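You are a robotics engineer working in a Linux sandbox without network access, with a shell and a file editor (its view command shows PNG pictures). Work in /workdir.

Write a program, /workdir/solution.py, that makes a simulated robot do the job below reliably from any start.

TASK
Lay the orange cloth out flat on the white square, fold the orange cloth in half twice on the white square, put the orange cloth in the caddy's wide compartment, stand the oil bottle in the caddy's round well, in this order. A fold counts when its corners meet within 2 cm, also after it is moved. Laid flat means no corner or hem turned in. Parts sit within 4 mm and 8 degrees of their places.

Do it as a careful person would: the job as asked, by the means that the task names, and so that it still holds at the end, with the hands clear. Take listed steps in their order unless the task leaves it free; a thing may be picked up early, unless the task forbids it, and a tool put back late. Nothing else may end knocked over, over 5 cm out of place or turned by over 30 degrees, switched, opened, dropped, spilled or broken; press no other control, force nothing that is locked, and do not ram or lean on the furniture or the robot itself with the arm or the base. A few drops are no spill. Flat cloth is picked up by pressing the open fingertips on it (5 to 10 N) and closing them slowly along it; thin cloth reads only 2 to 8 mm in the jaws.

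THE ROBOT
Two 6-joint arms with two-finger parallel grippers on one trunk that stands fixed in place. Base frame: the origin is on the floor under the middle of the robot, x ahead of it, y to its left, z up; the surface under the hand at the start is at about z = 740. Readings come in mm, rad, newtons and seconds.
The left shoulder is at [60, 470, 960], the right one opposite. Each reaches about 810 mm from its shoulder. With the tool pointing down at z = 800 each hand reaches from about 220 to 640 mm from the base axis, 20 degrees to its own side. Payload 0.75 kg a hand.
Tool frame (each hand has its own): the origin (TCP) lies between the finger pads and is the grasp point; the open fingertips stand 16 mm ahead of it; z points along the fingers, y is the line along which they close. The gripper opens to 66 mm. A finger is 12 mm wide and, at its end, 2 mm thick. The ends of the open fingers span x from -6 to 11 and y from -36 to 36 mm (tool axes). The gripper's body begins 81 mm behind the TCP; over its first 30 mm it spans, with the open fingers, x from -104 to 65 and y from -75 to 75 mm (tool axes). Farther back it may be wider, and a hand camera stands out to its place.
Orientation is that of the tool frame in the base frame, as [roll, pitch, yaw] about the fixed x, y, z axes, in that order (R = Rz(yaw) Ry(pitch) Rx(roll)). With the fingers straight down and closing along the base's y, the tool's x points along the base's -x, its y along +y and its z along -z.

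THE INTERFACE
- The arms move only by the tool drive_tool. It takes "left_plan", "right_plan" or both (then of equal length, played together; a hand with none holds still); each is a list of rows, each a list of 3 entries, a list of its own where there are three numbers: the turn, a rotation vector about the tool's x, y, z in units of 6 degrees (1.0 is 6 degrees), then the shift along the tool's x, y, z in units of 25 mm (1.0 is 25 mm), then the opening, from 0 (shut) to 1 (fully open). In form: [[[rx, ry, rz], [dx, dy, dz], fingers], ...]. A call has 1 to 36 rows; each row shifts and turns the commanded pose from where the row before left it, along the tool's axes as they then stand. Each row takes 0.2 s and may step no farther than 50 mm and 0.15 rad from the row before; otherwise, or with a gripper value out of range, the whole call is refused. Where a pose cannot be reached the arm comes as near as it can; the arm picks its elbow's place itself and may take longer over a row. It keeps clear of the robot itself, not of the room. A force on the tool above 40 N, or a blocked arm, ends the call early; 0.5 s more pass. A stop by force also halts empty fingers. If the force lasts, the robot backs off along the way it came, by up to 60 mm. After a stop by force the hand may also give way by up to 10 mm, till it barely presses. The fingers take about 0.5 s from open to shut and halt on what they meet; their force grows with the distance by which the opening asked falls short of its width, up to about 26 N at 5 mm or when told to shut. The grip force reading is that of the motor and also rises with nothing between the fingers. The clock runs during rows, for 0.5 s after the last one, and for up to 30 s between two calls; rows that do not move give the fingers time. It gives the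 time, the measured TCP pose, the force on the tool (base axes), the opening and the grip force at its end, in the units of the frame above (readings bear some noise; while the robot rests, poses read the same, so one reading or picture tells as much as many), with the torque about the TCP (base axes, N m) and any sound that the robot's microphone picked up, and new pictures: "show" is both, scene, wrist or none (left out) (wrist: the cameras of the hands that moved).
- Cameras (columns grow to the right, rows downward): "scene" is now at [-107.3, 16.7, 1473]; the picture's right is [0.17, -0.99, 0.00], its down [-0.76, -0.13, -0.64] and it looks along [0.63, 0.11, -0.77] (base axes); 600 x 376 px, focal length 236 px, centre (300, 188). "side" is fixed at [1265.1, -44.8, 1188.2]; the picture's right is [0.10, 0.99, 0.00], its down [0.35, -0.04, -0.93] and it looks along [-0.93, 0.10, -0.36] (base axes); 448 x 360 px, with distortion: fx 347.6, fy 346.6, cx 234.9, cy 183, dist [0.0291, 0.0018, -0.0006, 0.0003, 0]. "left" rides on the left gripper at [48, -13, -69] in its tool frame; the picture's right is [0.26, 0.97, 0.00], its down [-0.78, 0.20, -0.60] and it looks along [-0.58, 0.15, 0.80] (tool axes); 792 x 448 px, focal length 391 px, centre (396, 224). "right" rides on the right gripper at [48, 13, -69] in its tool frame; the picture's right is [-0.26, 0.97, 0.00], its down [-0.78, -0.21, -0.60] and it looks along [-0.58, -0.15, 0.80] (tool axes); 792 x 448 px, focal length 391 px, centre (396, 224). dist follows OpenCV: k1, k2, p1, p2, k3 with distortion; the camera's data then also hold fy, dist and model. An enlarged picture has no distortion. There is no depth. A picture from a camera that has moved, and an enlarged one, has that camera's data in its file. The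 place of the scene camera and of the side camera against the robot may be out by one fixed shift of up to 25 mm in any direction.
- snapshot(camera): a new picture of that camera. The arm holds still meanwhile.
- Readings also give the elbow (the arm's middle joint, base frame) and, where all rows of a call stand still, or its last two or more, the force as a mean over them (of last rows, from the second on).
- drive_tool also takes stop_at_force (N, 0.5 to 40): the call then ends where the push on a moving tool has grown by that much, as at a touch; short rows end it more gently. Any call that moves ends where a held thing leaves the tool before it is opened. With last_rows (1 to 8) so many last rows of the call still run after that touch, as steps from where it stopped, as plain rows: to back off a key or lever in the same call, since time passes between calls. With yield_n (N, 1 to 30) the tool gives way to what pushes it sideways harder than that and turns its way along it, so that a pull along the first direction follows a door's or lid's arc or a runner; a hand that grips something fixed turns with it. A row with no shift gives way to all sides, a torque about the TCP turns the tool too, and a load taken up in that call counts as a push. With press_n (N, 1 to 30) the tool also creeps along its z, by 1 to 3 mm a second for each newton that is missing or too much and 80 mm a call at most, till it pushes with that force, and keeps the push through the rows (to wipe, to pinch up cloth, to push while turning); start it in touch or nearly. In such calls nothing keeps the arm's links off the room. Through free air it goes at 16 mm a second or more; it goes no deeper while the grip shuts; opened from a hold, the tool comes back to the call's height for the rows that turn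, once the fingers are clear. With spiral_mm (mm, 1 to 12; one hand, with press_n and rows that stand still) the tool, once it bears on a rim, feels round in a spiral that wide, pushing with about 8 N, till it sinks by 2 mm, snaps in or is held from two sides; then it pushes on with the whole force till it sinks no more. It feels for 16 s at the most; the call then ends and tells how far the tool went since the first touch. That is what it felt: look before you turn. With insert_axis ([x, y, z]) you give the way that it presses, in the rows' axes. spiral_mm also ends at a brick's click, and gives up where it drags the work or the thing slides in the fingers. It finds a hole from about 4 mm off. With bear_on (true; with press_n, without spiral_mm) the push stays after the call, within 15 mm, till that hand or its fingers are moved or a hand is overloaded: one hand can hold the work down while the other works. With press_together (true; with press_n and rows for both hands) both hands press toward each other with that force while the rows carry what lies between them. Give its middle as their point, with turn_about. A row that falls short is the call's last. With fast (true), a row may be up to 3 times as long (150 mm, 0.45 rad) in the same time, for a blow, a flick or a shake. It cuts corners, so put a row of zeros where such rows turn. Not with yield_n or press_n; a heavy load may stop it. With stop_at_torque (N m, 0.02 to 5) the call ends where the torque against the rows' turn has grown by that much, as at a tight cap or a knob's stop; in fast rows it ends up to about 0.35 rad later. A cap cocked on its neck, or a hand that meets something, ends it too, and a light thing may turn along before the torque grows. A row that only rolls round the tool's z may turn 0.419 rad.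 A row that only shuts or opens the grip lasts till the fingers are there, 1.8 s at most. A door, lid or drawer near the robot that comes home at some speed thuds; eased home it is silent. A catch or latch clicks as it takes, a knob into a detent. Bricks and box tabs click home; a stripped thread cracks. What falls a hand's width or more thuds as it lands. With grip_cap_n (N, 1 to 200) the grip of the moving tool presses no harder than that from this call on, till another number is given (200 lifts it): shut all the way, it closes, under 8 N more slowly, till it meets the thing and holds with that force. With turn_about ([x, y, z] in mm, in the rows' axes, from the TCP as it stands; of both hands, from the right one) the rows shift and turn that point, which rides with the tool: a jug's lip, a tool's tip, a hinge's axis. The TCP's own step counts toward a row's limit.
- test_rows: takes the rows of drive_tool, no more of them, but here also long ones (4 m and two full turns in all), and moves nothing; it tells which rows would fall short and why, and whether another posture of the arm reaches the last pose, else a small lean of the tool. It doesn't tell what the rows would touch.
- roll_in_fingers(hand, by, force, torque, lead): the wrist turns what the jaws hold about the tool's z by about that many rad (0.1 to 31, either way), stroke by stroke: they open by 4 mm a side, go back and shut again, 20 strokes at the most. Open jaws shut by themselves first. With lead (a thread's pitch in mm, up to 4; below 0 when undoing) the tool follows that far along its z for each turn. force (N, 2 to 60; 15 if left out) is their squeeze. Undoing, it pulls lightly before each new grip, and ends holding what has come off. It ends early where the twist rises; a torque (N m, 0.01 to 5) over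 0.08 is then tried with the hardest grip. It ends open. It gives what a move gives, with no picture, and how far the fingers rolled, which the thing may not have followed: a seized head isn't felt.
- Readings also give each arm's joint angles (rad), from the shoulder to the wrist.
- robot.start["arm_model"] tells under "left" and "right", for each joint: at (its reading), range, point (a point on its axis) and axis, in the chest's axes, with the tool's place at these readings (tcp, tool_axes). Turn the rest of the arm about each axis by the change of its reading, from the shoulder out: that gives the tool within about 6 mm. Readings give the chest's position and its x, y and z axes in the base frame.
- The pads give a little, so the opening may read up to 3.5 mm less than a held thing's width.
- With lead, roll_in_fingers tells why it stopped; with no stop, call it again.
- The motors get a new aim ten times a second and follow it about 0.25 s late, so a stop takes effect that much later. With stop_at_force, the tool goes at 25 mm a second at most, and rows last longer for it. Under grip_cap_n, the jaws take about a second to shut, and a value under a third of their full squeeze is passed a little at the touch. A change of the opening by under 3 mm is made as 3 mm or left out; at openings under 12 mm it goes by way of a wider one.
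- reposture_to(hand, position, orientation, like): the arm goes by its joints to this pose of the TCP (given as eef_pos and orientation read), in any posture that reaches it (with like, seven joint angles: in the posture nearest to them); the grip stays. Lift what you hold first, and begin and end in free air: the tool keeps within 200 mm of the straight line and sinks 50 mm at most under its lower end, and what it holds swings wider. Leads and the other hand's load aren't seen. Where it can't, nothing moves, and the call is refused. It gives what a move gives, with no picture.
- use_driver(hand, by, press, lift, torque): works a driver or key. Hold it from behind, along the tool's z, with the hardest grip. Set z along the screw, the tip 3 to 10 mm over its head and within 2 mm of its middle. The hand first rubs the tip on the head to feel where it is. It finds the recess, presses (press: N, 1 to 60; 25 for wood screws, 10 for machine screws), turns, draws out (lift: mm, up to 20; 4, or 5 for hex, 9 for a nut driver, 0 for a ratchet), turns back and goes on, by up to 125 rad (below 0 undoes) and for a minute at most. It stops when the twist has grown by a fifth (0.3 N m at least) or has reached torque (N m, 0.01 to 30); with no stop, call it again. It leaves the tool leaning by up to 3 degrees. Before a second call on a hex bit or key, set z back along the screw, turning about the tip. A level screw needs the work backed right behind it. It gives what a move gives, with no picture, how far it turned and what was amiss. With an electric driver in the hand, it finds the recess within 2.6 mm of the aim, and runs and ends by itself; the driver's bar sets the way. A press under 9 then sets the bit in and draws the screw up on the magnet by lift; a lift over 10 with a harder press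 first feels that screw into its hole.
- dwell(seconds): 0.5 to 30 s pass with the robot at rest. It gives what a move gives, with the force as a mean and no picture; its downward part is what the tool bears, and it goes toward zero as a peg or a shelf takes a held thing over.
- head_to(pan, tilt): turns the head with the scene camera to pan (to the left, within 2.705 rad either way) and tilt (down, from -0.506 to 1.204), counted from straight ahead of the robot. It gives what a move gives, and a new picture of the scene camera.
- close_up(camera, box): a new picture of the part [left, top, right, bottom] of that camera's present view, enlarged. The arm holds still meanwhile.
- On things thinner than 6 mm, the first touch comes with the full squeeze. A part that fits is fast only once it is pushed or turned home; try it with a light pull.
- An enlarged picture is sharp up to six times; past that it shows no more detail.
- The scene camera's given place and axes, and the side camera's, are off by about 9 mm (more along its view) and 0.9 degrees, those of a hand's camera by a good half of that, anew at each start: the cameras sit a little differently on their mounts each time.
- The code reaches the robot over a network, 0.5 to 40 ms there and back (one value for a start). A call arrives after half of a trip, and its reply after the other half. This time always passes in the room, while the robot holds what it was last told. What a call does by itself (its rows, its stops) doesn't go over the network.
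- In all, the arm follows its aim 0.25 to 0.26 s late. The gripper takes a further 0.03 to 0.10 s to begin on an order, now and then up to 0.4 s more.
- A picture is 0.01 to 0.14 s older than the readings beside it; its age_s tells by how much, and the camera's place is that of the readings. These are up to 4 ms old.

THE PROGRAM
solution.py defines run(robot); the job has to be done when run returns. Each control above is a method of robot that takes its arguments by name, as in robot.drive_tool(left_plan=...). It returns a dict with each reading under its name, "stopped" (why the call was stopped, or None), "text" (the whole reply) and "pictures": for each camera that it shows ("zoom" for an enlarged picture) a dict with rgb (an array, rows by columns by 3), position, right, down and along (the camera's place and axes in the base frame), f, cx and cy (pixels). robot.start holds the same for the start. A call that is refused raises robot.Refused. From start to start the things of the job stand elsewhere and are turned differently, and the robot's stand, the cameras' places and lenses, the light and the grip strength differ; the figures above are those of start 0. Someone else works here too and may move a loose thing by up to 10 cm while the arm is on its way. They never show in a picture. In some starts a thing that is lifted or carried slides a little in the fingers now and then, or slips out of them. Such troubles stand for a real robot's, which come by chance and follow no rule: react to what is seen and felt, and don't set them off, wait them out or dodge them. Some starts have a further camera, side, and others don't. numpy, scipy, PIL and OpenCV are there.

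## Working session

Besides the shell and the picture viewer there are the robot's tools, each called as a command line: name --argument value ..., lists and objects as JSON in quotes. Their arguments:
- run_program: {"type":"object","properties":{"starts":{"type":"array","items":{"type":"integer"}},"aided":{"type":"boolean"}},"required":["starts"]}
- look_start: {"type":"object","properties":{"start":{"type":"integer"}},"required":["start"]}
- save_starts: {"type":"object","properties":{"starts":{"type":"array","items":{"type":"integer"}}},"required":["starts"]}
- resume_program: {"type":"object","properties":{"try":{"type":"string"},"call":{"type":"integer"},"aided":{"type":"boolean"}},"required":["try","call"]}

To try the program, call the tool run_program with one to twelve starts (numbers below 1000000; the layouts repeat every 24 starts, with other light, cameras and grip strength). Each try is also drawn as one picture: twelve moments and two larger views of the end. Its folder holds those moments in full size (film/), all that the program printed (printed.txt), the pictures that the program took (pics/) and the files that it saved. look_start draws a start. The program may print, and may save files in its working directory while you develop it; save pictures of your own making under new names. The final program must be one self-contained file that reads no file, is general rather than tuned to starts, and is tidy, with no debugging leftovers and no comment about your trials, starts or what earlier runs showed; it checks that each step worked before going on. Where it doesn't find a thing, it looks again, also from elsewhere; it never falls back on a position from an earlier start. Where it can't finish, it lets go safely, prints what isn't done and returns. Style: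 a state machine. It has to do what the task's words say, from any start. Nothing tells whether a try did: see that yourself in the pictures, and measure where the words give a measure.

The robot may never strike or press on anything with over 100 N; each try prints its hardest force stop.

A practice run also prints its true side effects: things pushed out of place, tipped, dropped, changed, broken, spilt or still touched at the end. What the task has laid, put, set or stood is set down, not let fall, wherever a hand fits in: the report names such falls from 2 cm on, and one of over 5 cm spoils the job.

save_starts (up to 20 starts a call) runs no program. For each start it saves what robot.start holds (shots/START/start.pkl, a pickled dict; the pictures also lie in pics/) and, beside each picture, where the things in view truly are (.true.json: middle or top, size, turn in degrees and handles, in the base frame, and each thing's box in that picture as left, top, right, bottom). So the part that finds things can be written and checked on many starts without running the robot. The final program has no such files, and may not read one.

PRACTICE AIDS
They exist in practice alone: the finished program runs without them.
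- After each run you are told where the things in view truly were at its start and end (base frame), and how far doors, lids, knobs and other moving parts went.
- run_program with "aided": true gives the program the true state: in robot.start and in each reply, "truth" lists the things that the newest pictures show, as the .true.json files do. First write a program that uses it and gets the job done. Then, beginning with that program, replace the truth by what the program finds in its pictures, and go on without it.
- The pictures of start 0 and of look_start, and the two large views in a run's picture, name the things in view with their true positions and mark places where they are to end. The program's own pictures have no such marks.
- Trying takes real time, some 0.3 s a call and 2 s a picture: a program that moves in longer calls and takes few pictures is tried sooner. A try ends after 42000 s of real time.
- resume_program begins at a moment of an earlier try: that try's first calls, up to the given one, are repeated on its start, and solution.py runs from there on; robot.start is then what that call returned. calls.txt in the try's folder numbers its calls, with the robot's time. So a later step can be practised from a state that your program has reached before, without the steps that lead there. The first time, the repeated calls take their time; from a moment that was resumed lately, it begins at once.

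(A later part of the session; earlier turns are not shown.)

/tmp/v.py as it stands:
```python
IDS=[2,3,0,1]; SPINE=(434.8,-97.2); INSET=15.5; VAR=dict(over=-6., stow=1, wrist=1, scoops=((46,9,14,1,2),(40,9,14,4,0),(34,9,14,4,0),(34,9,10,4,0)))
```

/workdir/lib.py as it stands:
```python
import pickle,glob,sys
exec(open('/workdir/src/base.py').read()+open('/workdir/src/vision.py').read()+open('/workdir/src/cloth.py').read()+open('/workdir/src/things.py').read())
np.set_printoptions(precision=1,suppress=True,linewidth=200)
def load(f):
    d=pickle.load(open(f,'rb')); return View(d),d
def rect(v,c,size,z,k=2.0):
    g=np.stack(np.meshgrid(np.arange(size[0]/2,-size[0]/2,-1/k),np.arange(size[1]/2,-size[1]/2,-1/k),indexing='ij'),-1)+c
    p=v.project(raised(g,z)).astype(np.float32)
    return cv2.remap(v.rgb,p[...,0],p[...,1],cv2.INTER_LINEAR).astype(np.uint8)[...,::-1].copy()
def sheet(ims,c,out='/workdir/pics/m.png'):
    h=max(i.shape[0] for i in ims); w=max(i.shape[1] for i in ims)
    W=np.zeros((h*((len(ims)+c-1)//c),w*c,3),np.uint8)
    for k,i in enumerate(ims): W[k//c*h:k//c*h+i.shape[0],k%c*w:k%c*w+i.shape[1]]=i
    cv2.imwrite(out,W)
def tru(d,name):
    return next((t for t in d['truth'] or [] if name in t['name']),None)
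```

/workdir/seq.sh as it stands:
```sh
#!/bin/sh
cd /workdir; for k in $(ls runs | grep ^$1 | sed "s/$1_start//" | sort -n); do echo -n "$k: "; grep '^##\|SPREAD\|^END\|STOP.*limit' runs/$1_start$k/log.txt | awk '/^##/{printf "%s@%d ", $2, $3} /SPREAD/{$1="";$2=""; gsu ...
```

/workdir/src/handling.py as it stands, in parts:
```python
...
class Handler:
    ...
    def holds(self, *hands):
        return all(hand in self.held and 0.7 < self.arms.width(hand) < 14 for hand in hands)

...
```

```bash
cd /workdir && cat src/e4.py src/r28.py src/x5.py; cat an51.py; cat xv.sh mk.sh
```

```text
import inspect
def chain(n=2):
    names = [f.function for f in inspect.stack(0)[2:9] if f.function not in ('move', 'play', 'rest', 'step', 'run', '<dictcomp>', 'wrapped_put')]
    return '<'.join(names[:n])
class Dev(Job):
    n = 0; tag = ''; t = None; dS = np.zeros(2)
    def __init__(self, robot):
        super().__init__(robot); A = self.arms; H = self.handler; play = A.play; put = H.put_down
        def logged(tracks, **k):
            ok = play(tracks, **k); who = chain()
            if not who.startswith(('park', 'shots', 'step_aside', 'let_go')) or not ok:
                print(f"  {who:24s}{'' if ok else ' CUT'} t={A.last['time_s']:.1f}" + ''.join(f" | {h[0]} {A.pose(h)[0]} lag{A.miss(h)} F{np.round(A.last[h + '_contact_force']).astype(int)} w{A.width(h)}" for h in tracks))
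            return ok
        def wrapped_put(*a, **k):
            self.hang(); return put(*a, **k)
        pinch = H.pinch
        def logged_pinch(ps, **k):
            C = TC(self) if self.t else None
            print('  PINCH', [(p.hand[0], p.middle.round().tolist(), 'yaw %.2f tilt %.2f askew %.2f op %d' % (p.yaw, p.tilt, p.askew, p.opening), C is not None and int(np.linalg.norm(C[:, :2] - (p.middle - p.line * (p.opening / 2 - 2)), axis=1).min())) for p in ps])
            return pinch(ps, **k)
        A.play, H.put_down, H.pinch = logged, wrapped_put, logged_pinch
    def hang(self):
        A = self.arms; hs = [h for h in HANDS if h in self.handler.held]
        if not hs: return
        P = np.mean([A.pose(h)[0] for h in hs], 0); z = P[2]
        v = self.eyes.scene(np.vstack([raised(rectangle(P, (240, 380)), TABLE), raised(rectangle(P, (60, 380)), z + 30)]))
        self.t = truth(self.robot.seen); self.keep('hang', v, None, self.t)
        if self.t: print('   hand->corners', {h: np.linalg.norm(TC(self) - A.pose(h)[0], axis=1).round().astype(int).tolist() for h in hs})
    def see_cloth(self):
        o = super().see_cloth(); self.t = truth(self.robot.seen)
        self.keep(self.tag, self.view, o, self.t)
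        if o is not None and (o.area > .7 * 9e4 or self.tag.startswith('check')):
            s = Sheet(o); print('   sheet sides', s.sides, 'fill %.3f' % s.fill, 'gaps', s.gaps, 'cuts', s.cuts, 'wav', np.array(s.waviness), 'yaw %.2f' % s.yaw, 'mid', s.middle - self.square)
        if self.t and self.tag.startswith('check'): self.spread()
        return o
    def spread(self):
        C = TC(self); print('   SPREAD', self.tag, sorted(int(norm(C[i] - C[j])) for i in range(4) for j in range(i)))
    def see_caddy(self):
        v = super().see_caddy(); self.keep('caddy_' + self.tag, v, None, truth(self.robot.seen))
        if self.well is not None: print('   well', self.well - self.square, 'yaw %.2f' % self.caddy_yaw, 'covered', len(covered_floor(v, self.well, self.caddy_yaw)))
        return v
    def watch_grip(self):
        ok = super().watch_grip(); v = self.eyes.wrist('left'); g = self.grip; foot = g.foot(*self.arms.pose('left')); b = truth(self.arms.last, 'oil bottle')
        print('   GRIP foot', foot, ok, 'changed', g.offset - g.first[0], 'swing %.2f' % (g.tilt - g.first[1]), 'well_error', g.well_error, b and {k: b[k] for k in b if k in ('top', 'middle', 'centre')}); self.keep('grip', v, None, None); return ok
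    def check_stowed(self):
        s = super().check_stowed(); self.look_caddy(); return s
    def look_caddy(self):
        M = self.well - WELL_TO_COMPARTMENT * heading(self.caddy_yaw)
        v = self.eyes.scene(raised(rectangle(M, (280, 300)), 760)); self.t = truth(self.robot.seen); self.keep('stowed', v, None, self.t); self.spread()
    def keep(self, tag, v, o, t):
        self.n += 1
        print('LOOK', self.n, tag, 'area %.2f' % (o.area / 9e4) if o else None, t and np.array(t['own_corners']).astype(int).tolist(), t and (t['lies_open'], t['top_z']), 'real %d' % (time.time() - T0))
        pickle.dump(dict(rgb=v.rgb.astype(np.uint8), position=v.position, right=v.axes[:, 0], down=v.axes[:, 1], along=v.axes[:, 2], f=v.f, cx=v.centre[0] + .5, cy=v.centre[1] + .5, square=self.square, truth=t, hands={h: (*self.arms.pose(h), self.arms.width(h)) for h in HANDS}, dS=self.dS, well=self.well, caddy_yaw=self.caddy_yaw), open(f'v{self.n:02d}_{tag}.pkl', 'wb'))
        im = np.ascontiguousarray(v.rgb.astype(np.uint8)[..., ::-1])
        if o:
            cv2.polylines(im, [v.project(raised(o.points, 741.5)).round().astype(np.int32)], True, (255, 0, 0), 1)
            for p in o.tips:
                u = v.project(raised(p.place, 741.5)).astype(int); cv2.putText(im, '%d/%.1f' % (np.degrees(p.angle), p.cornerness), tuple(u), 0, .4, (0, 90, 0), 1)
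        if t:
            for k, c in enumerate(t['own_corners']):
                cv2.circle(im, tuple(v.project(np.array(c) + np.r_[self.dS, 0]).astype(int)), 3, (0, 0, 255), -1)
        cv2.imwrite(f'a{self.n:02d}_{tag}.jpg', im)
    def zoom(self, tag, P, r):
        v = self.eyes.scene(raised(rectangle(P, r), TABLE)); self.keep(tag, v, None, self.t)
    def wrist_view(self, tag, hand):
        self.arms.rest([hand], show='wrist'); self.keep(tag, self.eyes.wrist(hand), None, self.t)

class Spy:
    def __init__(self, robot):
        self.r = robot; self.start = robot.start; self.Refused = robot.Refused; self.seen = robot.start; self.calls = 0
    def __getattr__(self, name):
        def call(**k):
            r = getattr(self.r, name)(**k); self.calls += 1
            if name == 'close_up' or r.get('pictures'): self.seen = r
            if r.get('stopped') or 'out of reach' in r['text']: print('  STOP', name, r.get('stopped'), [l for l in r['text'].split('\n') if 'out of reach' in l])
            for l in r['text'].split('\n'):
                if 'sound' in l or 'hear' in l or 'microphone' in l: print('  SOUND', l)
            return r
        return call

def begin(robot, cls=Dev):
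    J = cls(Spy(robot)); A = J.arms; state = J.find_square
    while state == J.find_square: state = step(J, state)
    S = J.square; t = truth(robot.start, 'white square')
    J.dS = S - np.array(t['top'][:2]) if t else np.zeros(2); print('dS', J.dS)
    print('STATE', dict(square=S.tolist(), dS=J.dS.tolist(), offsets={h: A.offsets[h].round(5).tolist() for h in HANDS}, mount={h: J.eyes.mount[h].round(5).tolist() for h in HANDS}, pos=J.eyes.whole.position.tolist(), axes=J.eyes.whole.axes.tolist()))
    J.var = int(round(robot.start['left_eef_pos'][0] * 10))
    return J

def TC(J): return np.array(J.t['own_corners']) + np.r_[J.dS, 0]
def step(J, state):
    J.tag = state.__name__; print('##', J.tag, J.arms.last['time_s'], 'call', J.robot.calls); return state()

def restore(robot, st, cls=Dev):
    J = cls(Spy(robot)); A = J.arms
    J.square, J.dS = np.array(st['square']), np.array(st['dS'])
    for h in HANDS:
        A.offsets[h] = np.array(st['offsets'][h]); J.eyes.mount[h] = np.array(st['mount'][h]); A.aims[h] = A.pose(h)
    J.eyes.whole = View(robot.snapshot(camera='scene')['pictures']['scene']).placed(np.array(st['pos']), np.array(st['axes']))
    J.var = 0
    return J
def rel(J, tag):
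    if not J.t or not hasattr(J, 'ids'): return
    C = TC(J); print('REL', tag, {n: (C[k] - C[J.ids['Br']]).round().astype(int).tolist() for n, k in J.ids.items() if n != 'Br'}, 'max', int(max(norm(C[i] - C[j]) for i in range(4) for j in range(i))))
class Exp(Dev):
    def fold_once(self):
        C = TC(self); r = np.argsort(C[:, 1])[:2]; l = np.argsort(C[:, 1])[2:]; r = r[np.argsort(C[r, 0])]; l = l[np.argsort(C[l, 0])]
        self.ids = dict(Br=r[0], Tr=r[1], Tl=l[1], Bl=l[0]); return super().fold_once()
    def spread(self):
        super().spread(); rel(self, self.tag)
    def fold_twice(self):
        self.tag = 'check_half'; return super().fold_twice()
    def check_quarter(self):
        s = super().check_quarter()
        if self.cloth is not None:
            sh = Sheet(self.cloth); self.zoom('quarter_z', sh.middle, (200, 230))
        return s
def run(robot):
    J = begin(robot, Exp); A = J.arms; state = J.survey if getattr(robot, "flat", False) else J.take_tip
    while state and (A.last['time_s'] < 400 or J.done[0]):
        state = step(J, state)
    print('END', state, A.last['time_s'], J.done)
def d(J, tag, P, r=(300, 400)):
    J.eyes.scene(raised(rectangle(P, r), TABLE))
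    J.t = truth(J.robot.seen) or J.t; C = TC(J)[J.ids]
    s = '%-7s Tr %s Tl %s Bl %s | Tl-Bl %s max %d base %s w %.1f tip %s z %s' % (tag, *((C[k] - C[0]).round().astype(int).tolist() for k in (1, 2, 3)), (C[2] - C[3]).round().astype(int).tolist(), max(norm(a - b) for a in C for b in C), C[0].round(), J.arms.width('left'), J.arms.pose('left')[0].round(), J.arms.pose('left')[1][:, 2].round(2)); print(s); builtins.print(s)
def xfan(J, V):
    A, H = J.arms, J.handler
    J.park(['right']); J.see_cloth(); sheet = Sheet(J.cloth); F = sheet.middle + [0, -50]; d(J, 'strip', F)
    start = A.pose('left')[0][:2]; along = unit(np.array(SPINE) - start)
    edge = crossing((start, along), (sheet.corners[0], unit(sheet.corners[1] - sheet.corners[0])))
    target = edge + turned([V['over'] - INSET, V['near']], bearing(along))
    along = unit(target - start); across = turned(along, np.pi / 2); pivot = (start + target) / 2 - V['back'] * across
    yaw = wrapped(bearing(A.aim("left")[1][:2, 1]) - np.pi / 2)
    def mirrored(angle, height, share=1.0, lean=0.):
        normal = turned(along, angle); p = start + 2 * share * normal * ((pivot - start) @ normal)
        if share == 1: p = p - unit(p - pivot) * V['shrink'] * max(height - 35, 0) ** 1.5 / 14
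        tip = raised(p, TABLE + height)
        return tip, leaning('left', tip, yaw - share * (np.pi - 2 * angle), turned(across, 2 * angle), lean)
    peel = [mirrored(np.pi / 4, height, share) for share, height in ((0.15, 35.0), (0.5, V['peel']), (1.0, V['h0']))]
    circle = [mirrored(angle, np.interp(angle, [0.0, V['drop'], 0.55, np.pi / 4], [15.0, V['h'], V['h'], V['h0']]), lean=np.interp(angle, [np.pi / 8, np.pi / 4], [V['lean'], 0.0]))
              for angle in (*np.linspace(np.pi / 4, 0, 9)[1:-1], V['drop'], 0.0)]
    if V['watch']:
        A.move({'left': peel}, speed=110); d(J, 'c0', F)
        A.move({'left': circle[:4]}, speed=110); d(J, 'c4', F)
        A.move({'left': circle[4:6]}, speed=110); d(J, 'c6', F)
        A.move({'left': circle[6:8]}, speed=110); d(J, 'c8', F)
        A.move({'left': circle[8:]}, speed=110)
    else: A.move({'left': peel + circle}, speed=V['speed'])
    d(J, 'held', F); H.slip_off(['left']); J.step_aside(); J.see_cloth(); d(J, 'free', F); J.zoom('quarter_z', F + [0, -30], (220, 260))
def xscoop(J, V, opening, depth, raise_, back, down):
    A, H = J.arms, J.handler; c = Sheet(J.cloth).corners; F = c.mean(0); builtins.print('scoop', opening, depth, raise_, back, down); adv = (opening - 5) / 2 * .73 - back; up = (opening - 5) / 2 * .68 - down
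    place, inward = c[2:].mean(0), turned(unit(c[2] - c[3]), -np.pi / 2)
    axes = within_reach("left", raised(place, TABLE + 12), leant(attitude(bearing(inward) + np.pi / 2), inward, V['slean']))
    to_middle = axes[:, 1] * np.sign(axes[2, 1]) * opening / 2
    def tip(gone, height): return raised(place + gone * inward, TABLE + 1.6 + height) + to_middle
    def wv():
        if V['wrist']: J.wrist_view('w', 'left')
    A.move({"left": [(tip(-30, 110), axes, opening), (tip(-30, 70),), (tip(-22, 25),), (tip(-18, 10),)]})
    level = (H.press_on({"left": tip(-16, 0)})["left"][0] - tip(-16, 0))[2] + 1.0
    A.move({"left": [(tip(-16, level + 0.5),), (tip(depth, level),)]}, speed=45); wv()
    if raise_: level += raise_; depth += .4 * raise_; A.move({'left': [(tip(depth, level),)]}, speed=45); wv()
    shares = (0.16, 0.32, 0.48, 0.64, 0.8, 1.0, 1.0)
    A.play({"left": [(tip(depth + adv * s, level + up * s) + CREEP * (row % 2), axes, (opening - (opening - 5) * s) * (s < 1), 0.0) for row, s in enumerate(shares, 1)]})
    H.held['left'] = None; wv(); d(J, 'shut', F)
    return F
def run(robot):
    J = restore(robot, ST); J.ids = IDS; A, H = J.arms, J.handler
    V = dict(dict(h=65., h0=55., lean=.7, over=7., near=-2., peel=75., back=17., shrink=1., drop=.05, watch=0, speed=110, fan=1, scoops=(), opening=46., slean=.75, up=12., raise_=14., wrist=0, stow=0), **VAR); builtins.print(VAR)
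    if V['fan']: J.handler.held = dict(left=None); xfan(J, V)
    else: J.see_cloth(); d(J, 'free', J.cloth.middle)
    for k, s in enumerate(V['scoops'], 1):
        if V['stow'] and k == 1: J.find_caddy()
        F = xscoop(J, V, *s)
        if V['stow'] and A.width('left') > 3.0:
            J.stow_cloth(); J.step_aside(); d(J, 'stowed', J.well - [126, 0]); break
        H.slip_off(['left']); J.step_aside(); J.see_cloth(); d(J, 'free', F)
from lib import *
import re,sys
exec(open("src/handling.py").read())
for D in sorted(glob.glob(f'runs/{sys.argv[1]}_start*')):
    L=open(D+'/log.txt').read().split('\n')
    for i,l in enumerate(L):
        if l.startswith('  fan<'):
            tip=np.array(re.search(r'l \[(.*?)\]',l).group(1).split(),float); lag=np.array(re.search(r'lag\[(.*?)\]',l).group(1).split(),float)
            half=[eval(x[x.index('{'):x.index('}')+1]) for x in L[:i] if x.startswith('REL check_half')][-1]
            q=[eval(x[x.index('{'):x.index('}')+1]) for x in L[i:] if x.startswith('REL check_quarter')][0]
            out=[]
            for t in (tip-lag, raised(tip-lag+[14,12,0],805)):
                ax=within_reach('left',t,leaning('left',t,np.pi,np.array([1.,0]),.7)); out.append(ax[:,2].round(2))
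            print(D[5:], tip, lag, 'r %d'%norm(tip[:2]-SHOULDER['left'][:2]), *out, 'effect Tl',q['Tl'][0]-half['Tl'][0],q['Tl'][1],'Bl',q['Bl'][0]-half['Bl'][0],q['Bl'][1])
#!/bin/sh
# xv.sh "dict(...)" : fan/scoop variant on 050_start34:161 (strip)
cd /workdir; echo "IDS=[2,3,0,1]; SPINE=(434.8,-97.2); INSET=${INSET:-16.}; VAR=$1" > /tmp/v.py; ./mk.sh 050_start34 /tmp/v.py src/x5.py
#!/bin/sh
# mk.sh RUN_FOLDER src/rN.py : builds a resume program with that run's calibration
cd /workdir; echo "ST = $(grep -m1 STATE runs/$1/log.txt | cut -c7-)" > /tmp/st.py; shift; ./build.sh /tmp/st.py "$@"
```

```bash
cd /workdir && cat src/job_bottle.py src/grip.py src/things.py
```

```text
    # ------------------------------------------------------------ states that stand the bottle in the well

    def see_bottle(self):
        """The bottle's foot, wherever it stands upright; or None."""
        for view in self.caddy_views():
            for floor, around, reach in ((TABLE, self.square + [40, 480], 220), (CADDY_TOP, self.well, 110)):
                place = find_bottle(view, around, reach, floor)
                if place is not None:
                    return raised(place, floor)
        return None

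    def take_bottle(self):
        foot = self.see_bottle() if self.spend("bottle", 8) else None
        if foot is None:
            return None
        yaw = radial("left", self.well)
        stance = level_attitude("left", raised(self.well + 12 * heading(yaw), 870), yaw)
        tilt = max(0.18, stance[1] if stance else 0.6)
        well = find_well(self.look_down("left", self.well, 38, CADDY_TOP + 78, tilt), self.well, 25)
        if well is None:
            return self.take_bottle
        view = self.look_down("left", foot[:2], 12, foot[2] + BOTTLE_HEIGHT + 34, tilt)
        place = find_bottle(view, foot[:2], 40, foot[2], False)
        if place is None:
            return self.take_bottle
        outward = raised(heading(radial("left", place)), 0.0)
        grip = raised(place, foot[2] + 60) + 2 * outward
        self.arms.move({"left": [(grip + 45 * UP - 8 * outward,), (grip,), (None, None, 46.0), (None, None, 0.0), (None,)]},
                       speed=120)
        self.arms.rest(["left"], show="wrist")
        self.grip = BottleGrip(raised(place, foot[2]), tilt, well - self.well, self.eyes.wrist("left"), self.arms.pose("left"))
        self.spent["insertion"] = 0
        return self.carry_bottle if self.holds_bottle() else self.leave_bottle

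    def holds_bottle(self):
        return abs(self.arms.width("left") - BOTTLE + 2) < 4

    def move_bottle(self, feet, speed):
        """Takes the held bottle's foot through (place, lean) pairs. True if it is still in the jaws."""
        path = [self.grip.pose(foot, lean) for foot, lean in feet]
        return self.arms.move({"left": path}, speed=speed, through_slips=False) and self.holds_bottle()

    def watch_grip(self):
        """Allows for a bottle that has moved in the jaws. False if it isn't recognised there."""
        self.arms.rest(["left"], show="wrist")
        return self.grip.follow(self.eyes.wrist("left"), self.arms.pose("left"))

    def beside_caddy(self, foot):
        """The place on the table from which the way to the well is shortest."""
        local = turned(foot[:2] - self.well, -self.caddy_yaw)
        return self.well + turned([-10.0, (1 if local[1] > -60 else -1) * (COMPARTMENT[1] / 2 + 55)], self.caddy_yaw)

    def carry_bottle(self):
        """Low round the caddy to the side of the well, then up and over it."""
        foot = self.grip.foot(*self.arms.pose("left"))
        low, side = max(foot[2], TABLE) + 14, self.beside_caddy(foot)
        if abs(turned(foot[:2] - self.well, -self.caddy_yaw)[1]) < COMPARTMENT[1] / 2 + 25:
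            side = foot[:2]
        if not (self.move_bottle([(raised(foot, low), 0.0), (raised(side, low), 0.0)], 55) and self.watch_grip()):
            return self.leave_bottle
        before = self.well
        self.see_caddy()
        if norm(self.well - before) < 2.5:
            self.well = before
        over = raised(self.well + self.grip.well_error, CADDY_TOP + 18)
        for place in (raised(side, over[2]), over):
            if not self.move_bottle([(place, 0.0)], 55):
                return self.leave_bottle
            self.watch_grip()
        return self.insert_bottle

    def insert_bottle(self):
        """The leaning bottle dips its edge into the well, which centres it; then it is righted and lowered."""
        rim = raised(self.well + self.grip.well_error, CADDY_TOP)
        outward = raised(heading(radial("left", rim)), 0.0)

        def dipped(lean, depth, beyond):
            return rim + beyond * outward + (BOTTLE / 2 * np.sin(lean) - depth) * UP, lean

        if not self.move_bottle([dipped(0.3, -6.0, 3.0)], 60):
            return self.leave_bottle
        rim = rim - np.clip(self.arms.miss("left"), -3, 3)
        self.move_bottle([dipped(0.3, 5.0, 2.0), dipped(0.3, 7.0, -1.0)], 20)
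        self.move_bottle([dipped(lean, depth, -2.0) for lean, depth in ((0.24, 7.5), (0.18, 8.0), (0.12, 9.0), (0.06, 10.0))]
                         + [dipped(0.0, 11.0, 0.0), dipped(0.0, 18.0, 0.0)], 20)
        if self.arms.miss("left")[2] < 6:
            self.move_bottle([dipped(0.0, CADDY_TOP - CADDY_FLOOR + 1.0, 0.0)], 35)
        if not self.holds_bottle() or self.grip.foot(*self.arms.pose("left"))[2] < CADDY_TOP - 12:
            return self.leave_bottle
        self.move_bottle([dipped(0.0, -18.0, 0.0)], 60)
        self.watch_grip()
        if self.spend("insertion", 2):
            self.grip.well_error = self.grip.well_error + turned([2.5, 0.0], 2.4 * self.spent["insertion"])
            return self.insert_bottle
        side = self.beside_caddy(rim)
        self.move_bottle([dipped(0.0, -25.0, 0.0), (raised(side, CADDY_TOP + 25), 0.0)], 55)
        return self.leave_bottle

    def leave_bottle(self):
        """Sets down what is still held where it is, opens the hand and lifts it clear."""
        arms = self.arms
        if arms.width("left") > 15 and self.grip.foot(*arms.pose("left"))[2] > CADDY_FLOOR + 4:
            self.watch_grip()
            foot = self.grip.foot(*arms.pose("left"))
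            if foot[2] > CADDY_TOP - 12 or norm(foot[:2] - self.well) > WELL:
                self.move_bottle([(foot, 0.0)], 40)
            arms.move({"left": [self.grip.pose(raised(foot, TABLE - 3), 0.0)]}, speed=25, stop_at_force=12)
        tip, axes = arms.pose("left")
        arms.move({"left": [(tip, axes), (None, None, 48.0), (None, None, FULL_OPEN), (None,)]})
        self.grip = None
        arms.move({"left": [(tip - 45 * axes[:, 2],), (raised(tip - 45 * axes[:, 2], tip[2] + 110),)]}, speed=120)
        return self.check_bottle

    def check_bottle(self):
        """The cap has to stand over the well, at the height of a bottle on the well's floor."""
        self.step_aside()
        view = self.eyes.scene(raised(rectangle(self.well + [50, 0], (330, 300)), CADDY_TOP))
        self.done[3] = find_bottle(view, self.well, 12, CADDY_FLOOR, False) is not None
        return None if self.done[3] else self.take_bottle


class BottleGrip:
    """How the bottle sits in the left hand, and how that hand's camera corrects the well's place.

    Offset is the bottle's foot in the tool frame, and tilt the tool's tilt at which the bottle is upright.
    The camera's first picture of the held bottle shows later how it has moved between the pads.
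    """

    def __init__(self, foot, tilt, well_error, view, pose):
        self.first = pose[1].T @ (foot - pose[0]) * [1, 0, 1], tilt
        self.offset, self.tilt = self.first
        self.well_error = well_error
        self.label = {blur: self.labels(view, pose, [(0.0, 0.0, 0.0)], blur)[0] for blur in (2.0, 1.0)}

    def foot(self, tip, axes):
        return tip + axes @ self.offset

    def pose(self, foot, lean):
        axes = attitude(radial("left", foot), self.tilt + lean)
        return foot - axes @ self.offset, axes

    def moved(self, slide, shift, swing):
        """The offset and tilt after the bottle has slid down, shifted across and swung between the pads."""
        offset, tilt = self.first
        pad = np.array([0.0, 0.0, -0.5 * TCP_TO_TIP])
        return pad + spin([0.0, swing, 0.0]) @ (offset - pad + [shift, 0.0, -slide] @ attitude(0.0, tilt)), tilt + swing

    def labels(self, view, pose, motions, blur):
        """For each motion, the normalised picture of the bottle's label and shoulder, unrolled."""
        heights = np.arange(34.0, 104.0, blur)
        radii = np.interp(heights, [84.0, 98.0], [BOTTLE / 2, CAP / 2])
        skin = np.array([arc(radius, z, np.pi, 1.7, 20) for radius, z in zip(radii, heights)])
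        points = np.array([offset + skin @ attitude(0.0, tilt) for offset, tilt in itertools.starmap(self.moved, motions)])
        light = cv2.GaussianBlur(np.sqrt(view.rgb.mean(-1)), (0, 0), 2.0 * blur)
        labels = sample(light, view.project(pose[0] + points @ pose[1].T))
        labels = (labels - ndimage.uniform_filter1d(labels, int(12 / blur) | 1, axis=1)).reshape(len(motions), -1)
        return labels / (np.linalg.norm(labels, axis=1, keepdims=True) + 1e-9)

    def follow(self, view, pose):
        """Takes over the way in which the bottle now sits. False if it isn't recognised."""
        def misfit(motions, blur):
            shift_beyond_slide = np.maximum(np.abs(motions[:, 1]) - 0.6 * np.abs(motions[:, 0]), 0.0)
            return (shift_beyond_slide / 16) ** 2 - self.labels(view, pose, motions, blur) @ self.label[blur]

        scale = np.array([1.0, 1.0, 0.03])
        grid = np.array(list(itertools.product(np.arange(-6.0, 28.0, 2.0), np.arange(-9.0, 10.0, 3.0), np.arange(-0.4, 0.41, 0.08))))
        best = grid[np.argmin(misfit(grid, 2.0))] / scale
        fit = optimize.minimize(lambda motion: misfit(motion[None] * scale, 1.0)[0], best, method="Nelder-Mead",
                                options={"initial_simplex": best + np.eye(4, 3), "xatol": 0.1, "fatol": 0.002})
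        if fit.fun < -0.5:
            self.offset, self.tilt = self.moved(*fit.x * scale)
        return fit.fun < -0.5


# ---------------------------------------------------------------- the caddy and the bottle

def arc(radius, z, middle, width, count=16):
    angles = middle + np.linspace(-width / 2, width / 2, count, endpoint=width < 6)
    return raised(radius * heading(angles).T, z)


def edge_contrast(view, image, edge, places, gap):
    """For each place, how much higher the image is inside each point of edge(gap) than outside it."""
    inner, outer = (sample(image, view.project(raised(places, 0.0)[..., None, :] + edge(d))) for d in (-gap, gap))
    return inner - outer


def best_place(score, around, reach):
    """The place within reach where score(places, gap) peaks, searched ever finer, and its score."""
    peak = 0.0
    for step, gap in ((2.5, 3.0), (0.7, 1.6), (0.2, 0.9)):
        marks = np.arange(-reach, reach + step / 2, step)
        places = around + np.stack(np.meshgrid(marks, marks), -1).reshape(-1, 2)
        scores = score(places, gap)
        around, reach, peak = places[np.argmax(scores)], 2 * step, max(peak, scores.max())
    return around, peak


def find_well(view, around, reach):
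    """The middle of the well's rim: a round hole, darker than the wood all round it."""
    rgb = cv2.GaussianBlur(view.rgb, (0, 0), 0.8)
    dark = -np.log(rgb[..., 1] + 10)

    def score(places, gap):
        contrast = edge_contrast(view, dark, lambda d: arc(WELL / 2 + d, CADDY_TOP, 0.0, 2 * np.pi, 24), places, gap)
        return np.clip(contrast, -0.5, 0.5).mean(1) if gap > 2 else np.clip(contrast, -0.5, 0.9).mean(1)

    place, peak = best_place(score, around, reach)
    return place if peak > 0.33 else None


def caddy_yaw(view, well):
    """The heading from the compartment to the well, from the compartment's rim."""
    light = np.log(cv2.GaussianBlur(view.rgb[..., 1], (0, 0), 0.8) + 10)
    along = np.linspace(-0.45, 0.45, 30)

    def contrast(yaw):
        total = 0.0
        for middle, outward in (((COMPARTMENT[0] / 2, 0), (1, 0)), ((0, COMPARTMENT[1] / 2), (0, 1)),
                                ((0, -COMPARTMENT[1] / 2), (0, -1))):
            edge = np.add(middle, along[:, None] * turned(outward, np.pi / 2) * COMPARTMENT) - [WELL_TO_COMPARTMENT, 0]
            inner, outer = (sample(light, view.project(raised(well + turned(edge + d * np.array(outward), yaw), CADDY_TOP)))
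                            for d in (-2.5, 2.5))
            total += np.clip(outer - inner, -0.3, 0.3).mean()
        return total

    yaws = np.arange(-0.8, 0.8, 0.01)
    return float(yaws[np.argmax(ndimage.uniform_filter1d([contrast(yaw) for yaw in yaws], 3))])


def covered_floor(view, well, yaw):
    """The middles of those ninths of the compartment's central part that are redder than the caddy's wood."""
    logs = np.log(cv2.GaussianBlur(view.rgb, (0, 0), 0.8) + 6)
    red = logs[..., 0] - logs[..., 1]

    def redness(offset, size, z):
        return np.median(red[view.region(raised(rectangle(well + turned(offset, yaw), size, yaw), z))])

    wood = redness([0.0, -60.0], (36.0, 60.0), CADDY_TOP)
    offsets = [(ahead - WELL_TO_COMPARTMENT, left) for ahead in (-36.0, 0.0, 36.0) for left in (-36.0, 0.0, 36.0)]
    return [well + turned(offset, yaw) for offset in offsets if redness(offset, 36.0, CADDY_FLOOR + 5) > wood + 0.06]


def greyness(view):
    rgb = cv2.GaussianBlur(view.rgb, (0, 0), 0.8)
    colour = rgb[..., 0] - rgb[..., 2]
    return np.interp(colour / max(np.percentile(colour, 75), 10.0), [0.15, 0.6], [1.0, 0.0])


def cap_edge(away, foot):
    """The outline of the bottle's cap for a camera that looks along the heading away."""
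    return lambda d: np.vstack([arc(CAP / 2 + d, foot + BOTTLE_HEIGHT, away, np.pi),
                                arc(CAP / 2 + d, foot + BOTTLE_HEIGHT - CAP_HEIGHT, away + np.pi, np.pi)])


def find_bottle(view, around, reach, foot=TABLE, with_body=True):
    """Where the bottle stands, from the outlines of its grey cap and its brown body."""
    grey, brown = greyness(view), np.interp(warmth(cv2.GaussianBlur(view.rgb, (0, 0), 0.8)), [0.35, 0.6], [0.0, 1.0])
    away = bearing(around - view.position[:2])

    def body(d):
        return np.vstack([arc(BOTTLE / 2 + d, foot + height, away, np.pi, 2) for height in (4, 10, 16, 22, 28, 80)])

    def score(places, gap):
        fit = edge_contrast(view, grey, cap_edge(away, foot), places, gap).mean(1)
        if with_body:
            fit = np.sqrt(np.maximum(fit, 0) * np.maximum(edge_contrast(view, brown, body, places, gap).mean(1), 0))
        return fit

    place, peak = best_place(score, around, reach)
    return place if peak > 0.45 else None
```

```bash
cd /workdir && for r in 051 052 053 054; do echo == $r; cut -c1-170 runs/${r}_start34/printed.txt | grep -v '^  ' | head -30; done; python3 an51.py 050; for d in runs/050_start*; do echo $d $(grep -A1 '## fold_once' $d/log.txt | grep PINCH | tail -1 | cut -c1-200); done
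```

```text
== 051
{'watch': 1, 'wrist': 1, 'scoops': ((9, 6, 14), (15, 6, 14), (21, 6, 14), (15, 12, 8))}
strip   Tr [-1, -1, 6] Tl [1, 312, 8] Bl [-2, 316, 0] | Tl-Bl [3, -4, 8] max 317 base [ 567. -122.  741.] w 2.6 tip [434. 175. 749.] z [ 0.  -0.2 -1. ]
c0      Tr [-1, -1, 7] Tl [41, 261, 0] Bl [14, 287, 6] | Tl-Bl [27, -26, -6] max 288 base [ 567. -122.  741.] w 2.6 tip [554.  45. 795.] z [ 0.2 -0.2 -0.9]
c4      Tr [-1, -1, 5] Tl [64, 84, 0] Bl [62, 116, 1] | Tl-Bl [2, -32, -1] max 132 base [ 567. -122.  741.] w 2.6 tip [521. -54. 807.] z [ 0.7 -0.1 -0.7]
c6      Tr [-1, -1, 5] Tl [27, 15, 0] Bl [33, 32, 1] | Tl-Bl [-6, -17, -1] max 47 base [ 567. -123.  741.] w 2.6 tip [482. -90. 806.] z [ 0.7 -0.2 -0.7]
c8      Tr [-1, -3, 1] Tl [-17, -29, 0] Bl [-8, -18, 5] | Tl-Bl [-9, -11, -5] max 33 base [ 566. -123.  741.] w 2.6 tip [ 445. -105.  808.] z [ 0.7 -0.2 -0.7]
held    Tr [-1, -2, 1] Tl [-13, -29, 0] Bl [-8, -17, 8] | Tl-Bl [-5, -12, -8] max 31 base [ 567. -123.  741.] w 2.6 tip [ 432. -117.  759.] z [ 0.7 -0.3 -0.7]
free    Tr [-1, -2, 1] Tl [-13, -29, 0] Bl [-8, -17, 8] | Tl-Bl [-5, -12, -8] max 31 base [ 567. -123.  741.] w 30.1 tip [ 291.  610. 1027.] z [ 0.  0. -1.]
scoop 9 6 14
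shut    Tr [-1, -2, 1] Tl [-13, -28, 0] Bl [-8, -17, 8] | Tl-Bl [-5, -11, -8] max 30 base [ 567. -124.  741.] w 0.0 tip [501. -27. 790.] z [ 0.  -0.7 -0.7]
free    Tr [-1, -2, 1] Tl [-13, -29, 0] Bl [-7, -17, 8] | Tl-Bl [-6, -12, -8] max 31 base [ 567. -123.  741.] w 29.9 tip [ 288.  612. 1026.] z [-0. -0. -1.]
scoop 15 6 14
shut    Tr [-1, -2, 1] Tl [-13, -28, 0] Bl [-8, -17, 8] | Tl-Bl [-5, -11, -8] max 30 base [ 568. -130.  741.] w 0.0 tip [498. -31. 783.] z [ 0.  -0.7 -0.7]
free    Tr [-1, -2, 1] Tl [-13, -28, 0] Bl [-8, -17, 8] | Tl-Bl [-5, -11, -8] max 30 base [ 568. -130.  741.] w 30.1 tip [ 288.  609. 1027.] z [-0. -0. -1.]
scoop 21 6 14
shut    Tr [-1, -3, 1] Tl [-13, -29, 0] Bl [-8, -17, 8] | Tl-Bl [-5, -12, -8] max 31 base [ 568. -130.  741.] w 0.0 tip [496. -44. 788.] z [ 0.  -0.7 -0.7]
free    Tr [-1, -2, 1] Tl [-13, -29, 0] Bl [-7, -17, 8] | Tl-Bl [-6, -12, -8] max 31 base [ 568. -130.  741.] w 30.1 tip [ 290.  608. 1034.] z [-0. -0. -1.]
scoop 15 12 8
shut    Tr [-1, -2, 1] Tl [-13, -29, 0] Bl [-7, -17, 7] | Tl-Bl [-6, -12, -7] max 31 base [ 568. -130.  741.] w 0.0 tip [496. -37. 781.] z [ 0.  -0.7 -0.7]
free    Tr [-1, -2, 1] Tl [-13, -28, 0] Bl [-7, -17, 7] | Tl-Bl [-6, -11, -7] max 30 base [ 568. -130.  741.] w 30.1 tip [ 288.  607. 1028.] z [-0. -0. -1.]
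== 052
{'drop': 0.11, 'wrist': 1, 'scoops': ((36, 9, 0, 0, 0), (36, 9, 0, 0, 8), (30, 12, 0, 0, 4))}
strip   Tr [-1, -1, 6] Tl [1, 312, 8] Bl [-2, 316, 0] | Tl-Bl [3, -4, 8] max 317 base [ 567. -122.  741.] w 2.6 tip [434. 175. 749.] z [ 0.  -0.2 -1. ]
held    Tr [-1, -3, 1] Tl [-10, -23, 0] Bl [-2, -11, 5] | Tl-Bl [-8, -12, -5] max 25 base [ 566. -123.  741.] w 2.6 tip [ 430. -114.  754.] z [ 0.7 -0.3 -0.7]
free    Tr [-2, -3, 1] Tl [-10, -23, 0] Bl [-3, -10, 6] | Tl-Bl [-7, -13, -6] max 25 base [ 567. -123.  741.] w 30.1 tip [ 290.  610. 1025.] z [-0. -0. -1.]
scoop 36 9 0 0 0
shut    Tr [-1, -3, 1] Tl [-9, -23, 0] Bl [-2, -10, 6] | Tl-Bl [-7, -13, -6] max 24 base [ 567. -124.  741.] w 8.1 tip [500.  -8. 760.] z [-0.  -0.7 -0.7]
free    Tr [-1, -3, 2] Tl [-9, -17, 0] Bl [-2, -2, 6] | Tl-Bl [-7, -15, -6] max 19 base [ 567. -113.  741.] w 31.0 tip [ 288.  612. 1029.] z [-0. -0. -1.]
scoop 36 9 0 0 8
shut    Tr [-2, -2, 2] Tl [-9, -17, 0] Bl [-3, -2, 6] | Tl-Bl [-6, -15, -6] max 19 base [ 568. -117.  741.] w 6.2 tip [501.   5. 758.] z [-0.  -0.7 -0.7]
free    Tr [-2, -3, 2] Tl [-9, -17, 0] Bl [-3, -2, 6] | Tl-Bl [-6, -15, -6] max 19 base [570. -90. 741.] w 30.1 tip [ 284.  610. 1026.] z [-0. -0. -1.]
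scoop 30 12 0 0 4
shut    Tr [-2, -2, 2] Tl [-9, -16, 0] Bl [-3, -1, 6] | Tl-Bl [-6, -15, -6] max 18 base [570. -91. 741.] w 3.5 tip [502.  31. 757.] z [-0.  -0.7 -0.7]
free    Tr [-2, -3, 2] Tl [-9, -17, 0] Bl [-2, -2, 6] | Tl-Bl [-7, -15, -6] max 19 base [567. -67. 741.] w 29.7 tip [ 286.  609. 1029.] z [ 0. -0. -1.]
== 053
{'over': -11.0, 'stow': 1, 'scoops': ((40, 9, 6, 0, 0),)}
strip   Tr [-1, -1, 6] Tl [1, 312, 8] Bl [-2, 316, 0] | Tl-Bl [3, -4, 8] max 317 base [ 567. -122.  741.] w 2.6 tip [434. 175. 749.] z [ 0.  -0.2 -1. ]
held    Tr [-2, -2, 1] Tl [-9, -2, 3] Bl [-2, 12, 9] | Tl-Bl [-7, -14, -6] max 16 base [ 567. -123.  741.] w 2.6 tip [432. -95. 753.] z [ 0.7 -0.2 -0.7]
free    Tr [-1, -2, 1] Tl [-8, -1, 3] Bl [-2, 12, 9] | Tl-Bl [-6, -13, -6] max 16 base [ 567. -123.  741.] w 30.1 tip [ 289.  610. 1026.] z [-0. -0. -1.]
scoop 40 9 6 0 0
shut    Tr [-2, -2, 1] Tl [-9, -1, 3] Bl [-3, 12, 9] | Tl-Bl [-6, -13, -6] max 16 base [ 568. -124.  741.] w 3.1 tip [497.   0. 765.] z [ 0.  -0.7 -0.7]
stowed  Tr [-2, -2, 1] Tl [-12, 13, 4] Bl [-7, 23, 11] | Tl-Bl [-5, -10, -7] max 27 base [636. 261. 747.] w 35.9 tip [ 291.  608. 1027.] z [ 0.  0. -1.]
== 054
{'over': -6.0, 'stow': 1, 'wrist': 1, 'scoops': ((46, 9, 14, 1, 2), (40, 9, 14, 4, 0), (34, 9, 14, 4, 0), (34, 9, 10, 4, 0))}
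strip   Tr [-1, -1, 6] Tl [1, 312, 8] Bl [-2, 316, 0] | Tl-Bl [3, -4, 8] max 317 base [ 567. -122.  741.] w 2.6 tip [434. 175. 749.] z [ 0.  -0.2 -1. ]
held    Tr [-1, -2, 1] Tl [-8, -5, 1] Bl [-2, 7, 7] | Tl-Bl [-6, -12, -6] max 14 base [ 567. -123.  741.] w 2.6 tip [ 432. -101.  754.] z [ 0.7 -0.2 -0.7]
free    Tr [-2, -2, 1] Tl [-8, -5, 1] Bl [-2, 8, 7] | Tl-Bl [-6, -13, -6] max 15 base [ 567. -123.  741.] w 30.1 tip [ 289.  610. 1026.] z [-0. -0. -1.]
scoop 46 9 14 1 2
shut    Tr [-1, -2, 1] Tl [-8, -5, 1] Bl [-2, 8, 7] | Tl-Bl [-6, -13, -6] max 15 base [ 567. -124.  741.] w 2.4 tip [500. -11. 785.] z [ 0.  -0.7 -0.7]
free    Tr [-1, -3, 1] Tl [-8, -5, 1] Bl [-1, 8, 7] | Tl-Bl [-7, -13, -6] max 15 base [ 567. -123.  741.] w 30.1 tip [ 289.  609. 1030.] z [-0.  0. -1.]
scoop 40 9 14 4 0
shut    Tr [-1, -2, 1] Tl [-8, -4, 1] Bl [-1, 9, 7] | Tl-Bl [-7, -13, -6] max 15 base [ 567. -124.  741.] w 0.0 tip [497.  -4. 779.] z [ 0.  -0.7 -0.7]
free    Tr [-1, -2, 1] Tl [-8, -4, 1] Bl [-1, 9, 7] | Tl-Bl [-7, -13, -6] max 15 base [ 567. -124.  741.] w 29.9 tip [ 287.  609. 1033.] z [-0. -0. -1.]
scoop 34 9 14 4 0
shut    Tr [-1, -2, 1] Tl [-8, -5, 1] Bl [-1, 8, 7] | Tl-Bl [-7, -13, -6] max 15 base [ 567. -124.  741.] w 0.0 tip [496.   1. 777.] z [-0.  -0.7 -0.7]
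free    Tr [-1, -2, 1] Tl [-8, -5, 1] Bl [-1, 8, 7] | Tl-Bl [-7, -13, -6] max 15 base [ 567. -124.  741.] w 30.1 tip [ 291.  612. 1029.] z [ 0. -0. -1.]
scoop 34 9 10 4 0
shut    Tr [-1, -2, 1] Tl [-8, -5, 1] Bl [-1, 8, 7] | Tl-Bl [-7, -13, -6] max 15 base [ 567. -124.  741.] w 0.0 tip [496.   3. 774.] z [ 0.  -0.7 -0.7]
free    Tr [-1, -2, 1] Tl [-8, -5, 1] Bl [-1, 8, 7] | Tl-Bl [-7, -13, -6] max 15 base [ 567. -124.  741.] w 29.9 tip [ 289.  608. 1031.] z [ 0. -0. -1.]
050_start29 [342.4 -76.  756.2] [ 1.  -0.5  1.2] r 614 [ 0.6  0.  -0.8] [ 0.6  0.  -0.8] effect Tl -8 5 Bl 1 7
050_start30 [340.2 -95.8 755.6] [-3.6  1.2  0.6] r 631 [ 0.7 -0.  -0.8] [ 0.6  0.  -0.8] effect Tl -10 -4 Bl -3 13
050_start31 [345.6 -84.7 755.7] [1.7 2.  0.7] r 623 [ 0.6  0.  -0.8] [ 0.6  0.  -0.8] effect Tl -6 9 Bl 2 4
050_start34 [ 432.3 -113.3  755.3] [-0.5  0.5  0.3] r 691 [ 0.7 -0.3 -0.7] [ 0.7 -0.1 -0.7] effect Tl -13 -24 Bl -4 -13
050_start35 [ 335.7 -203.2  757.7] [ 3.  -0.5  2.7] r 727 [ 0.5 -0.6 -0.7] [ 0.6 -0.5 -0.7] effect Tl -8 -11 Bl -3 -1
050_start36 [ 429.9 -115.8  759.1] [-0.4  1.8  4.1] r 692 [ 0.7 -0.3 -0.7] [ 0.7 -0.2 -0.7] effect Tl -11 -12 Bl -5 -14
050_start38 [343.8 -97.6 754.9] [ 0.9 -0.1 -0.1] r 634 [ 0.7 -0.  -0.8] [ 0.6  0.  -0.8] effect Tl -11 1 Bl 5 14
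050_start39 [ 340.6 -119.7  754.7] [-2.6  0.1 -0.3] r 653 [ 0.7 -0.1 -0.7] [ 0.7 -0.1 -0.7] effect Tl -10 3 Bl -2 3
050_start44 [383.5 -87.1 755.5] [1.3 1.5 0.5] r 644 [ 0.7 -0.  -0.7] [ 0.6  0.  -0.8] effect Tl 1 -3 Bl 8 3
050_start46 [ 344.8 -115.7  754.8] [ 1.6 -0.  -0.2] r 651 [ 0.7 -0.1 -0.7] [ 0.7 -0.  -0.8] effect Tl -7 -2 Bl 0 12
runs/050_start29 PINCH [('l', [489.0, 223.0], 'yaw 1.49 tilt -0.00 askew 0.00 op 40', 140), ('r', [476.0, -40.0], 'yaw 1.52 tilt 0.14 askew 0.00 op 40', 132)]
runs/050_start30 PINCH [('l', [485.0, 132.0], 'yaw 1.57 tilt -0.00 askew 0.00 op 40', 137), ('r', [486.0, -139.0], 'yaw 1.57 tilt 0.00 askew 0.00 op 40', 141)]
runs/050_start31 PINCH [('l', [424.0, 185.0], 'yaw 1.56 tilt -0.00 askew 0.00 op 40', 136), ('r', [424.0, -80.0], 'yaw 1.54 tilt 0.00 askew 0.00 op 40', 134)]
runs/050_start33
runs/050_start34 PINCH [('l', [581.0, 150.0], 'yaw 1.63 tilt -0.32 askew 0.11 op 40', 129), ('r', [577.0, -137.0], 'yaw 1.51 tilt 0.34 askew 0.00 op 40', 133)]
runs/050_start35 PINCH [('l', [482.0, 64.0], 'yaw 1.59 tilt -0.06 askew 0.00 op 40', 136), ('r', [482.0, -208.0], 'yaw 1.57 tilt 0.00 askew 0.00 op 40', 137)]
runs/050_start36 PINCH [('l', [582.0, 154.0], 'yaw 1.61 tilt -0.32 askew 0.11 op 40', 131), ('r', [563.0, -131.0], 'yaw 1.50 tilt 0.24 askew 0.00 op 40', 124)]
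runs/050_start38 PINCH [('l', [476.0, 133.0], 'yaw 1.61 tilt -0.00 askew 0.00 op 40', 139), ('r', [479.0, -140.0], 'yaw 1.60 tilt 0.00 askew 0.00 op 40', 140)]
runs/050_start39 PINCH [('l', [439.0, 138.0], 'yaw 1.58 tilt -0.00 askew 0.00 op 40', 133), ('r', [443.0, -151.0], 'yaw 1.59 tilt 0.00 askew 0.00 op 40', 132)]
runs/050_start44 PINCH [('l', [525.0, 162.0], 'yaw 1.56 tilt -0.00 askew 0.00 op 40', 141), ('r', [526.0, -106.0], 'yaw 1.59 tilt 0.12 askew 0.00 op 40', 134)]
runs/050_start45
runs/050_start46 PINCH [('l', [458.0, 148.0], 'yaw 1.55 tilt -0.00 askew 0.00 op 40', 124), ('r', [451.0, -137.0], 'yaw 1.57 tilt 0.00 askew 0.00 op 40', 126)]
```

```bash
cd /workdir && ./seq.sh 050 | cut -c1-260; sed -i "s/A.width('left') > 3.0/A.width('left') > V.get('need', 3.0)/" src/x5.py && INSET=15.5 ./xv.sh "dict(over=-6., stow=1, need=1.8, scoops=((46,9,14,1,2),(46,9,10,1,2),(36,9,0,0,0)))"
```

```text
29: tip@20 t drop_anchor@42 tip@44 t apex@78 TOW hem@109 TOW smooth@129 hem@147 AWAY smooth@174 fold_once@193 fold_twice@210 [6,14,292,292,295,295] quarter@222 [4,6,9,12,12,14] spine@226 stow_cloth@236 stowed@244 [6,6,10,12,13,14] [6,6,10,12,13,14] bottle@247 
30: tip@19 t drop_anchor@42 tip@44 tip@58 t drop_anchor@76 tip@78 t apex@111 TOW hem@156 TOW smooth@176 smooth@194 hem@207 TOW smooth@227 tug@245 fold_once@254 fold_twice@270 [5,12,285,288,295,298] quarter@282 [4,16,17,20,22,23] spine@287 stow_cloth@297 stowed
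31: tip@20 t apex@58 TOW smooth@93 hem@102 TOW smooth@127 fold_once@145 fold_twice@163 [5,8,292,295,297,300] quarter@174 [7,7,10,10,10,14] spine@179 stow_cloth@189 stowed@197 [5,6,6,9,9,10] [5,6,6,9,9,10] bottle@199 carry_bottle@210 insert_bottle@221 leave_bot
33: tip@19 t apex@53 apex@68 TOW smooth@111 hem@129 hem@147 hem@165 smooth@183 hem@196 hem@214 hem@228 tip@242 tip@257 tip@273 tip@289 tip@305 tip@321 tip@337 tip@353 tip@369 tip@385 END
34: tip@18 t drop_anchor@37 tip@39 t drop_anchor@56 tip@59 t apex@92 drop_anchor@94 tip@96 t apex@131 TOW smooth@153 smooth@171 hem@180 AWAY smooth@200 tug@218 fold_once@228 fold_twice@245 [6,10,312,313,316,317] quarter@257 [3,12,14,16,23,26] spine@261 quarter
35: tip@20 t apex@53 TOW smooth@76 tug@94 fold_once@103 fold_twice@120 [8,10,292,294,297,299] quarter@132 [7,10,11,11,13,13] spine@137 quarter@149 [7,10,11,11,13,13] spine@153 quarter@165 [7,10,10,11,12,12] spine@169 quarter@181 [7,9,10,10,12,13] spine@185 qua
36: tip@18 t apex@53 drop_anchor@55 tip@57 t apex@97 TOW smooth@127 smooth@146 hem@155 TOW smooth@180 smooth@198 hem@211 AWAY smooth@232 hem@250 AWAY smooth@270 hem@288 AWAY smooth@309 fold_once@318 fold_twice@336 [7,9,309,310,316,317] quarter@348 [4,12,19,21,
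38: tip@20 t drop_anchor@39 tip@41 t apex@74 TOW smooth@97 tug@116 fold_once@125 fold_twice@143 [12,12,289,290,295,296] quarter@154 [7,9,9,11,13,14] spine@159 stow_cloth@169 stowed@176 [7,8,9,13,13,17] [7,8,9,13,13,17] bottle@179 carry_bottle@190 insert_bottle
39: tip@19 t apex@54 apex@64 apex@72 apex@80 drop_anchor@88 tip@90 t tip@124 t apex@161 TOW smooth@200 smooth@218 hem@230 AWAY smooth@250 fold_once@258 fold_twice@275 [14,18,304,309,312,317] quarter@287 [6,11,13,13,14,17] spine@291 stow_cloth@301 stowed@309 [1
44: tip@19 t apex@54 TOW hem@85 hem@100 TOW hem@114 hem@128 TOW smooth@153 hem@172 AWAY smooth@193 hem@212 AWAY smooth@232 fold_once@241 fold_twice@258 [7,24,278,282,287,291] quarter@270 [2,6,9,10,10,13] spine@275 quarter@286 [2,5,8,10,10,13] spine@290 quarter
45: tip@19 tip@34 tip@47 t drop_anchor@65 tip@67 tip@80 tip@93 t drop_anchor@113 tip@115 t drop_anchor@132 tip@134 t drop_anchor@152 tip@154 t apex@192 apex@200 TOW hem@232 AWAY smooth@255 smooth@273 tug@286 hem@295 hem@312 TOW smooth@332 hem@350 AWAY smooth@3
46: tip@20 t hem@50 TOW hem@71 tip@71 t apex@105 TOW smooth@130 fold_once@149 fold_twice@165 [4,11,308,308,310,310] quarter@177 [2,2,3,14,16,16] spine@181 quarter@193 [2,2,3,13,15,16] spine@196 stow_cloth@206 stowed@214 [2,3,5,9,9,10] [2,3,5,9,9,10] bottle@216
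```

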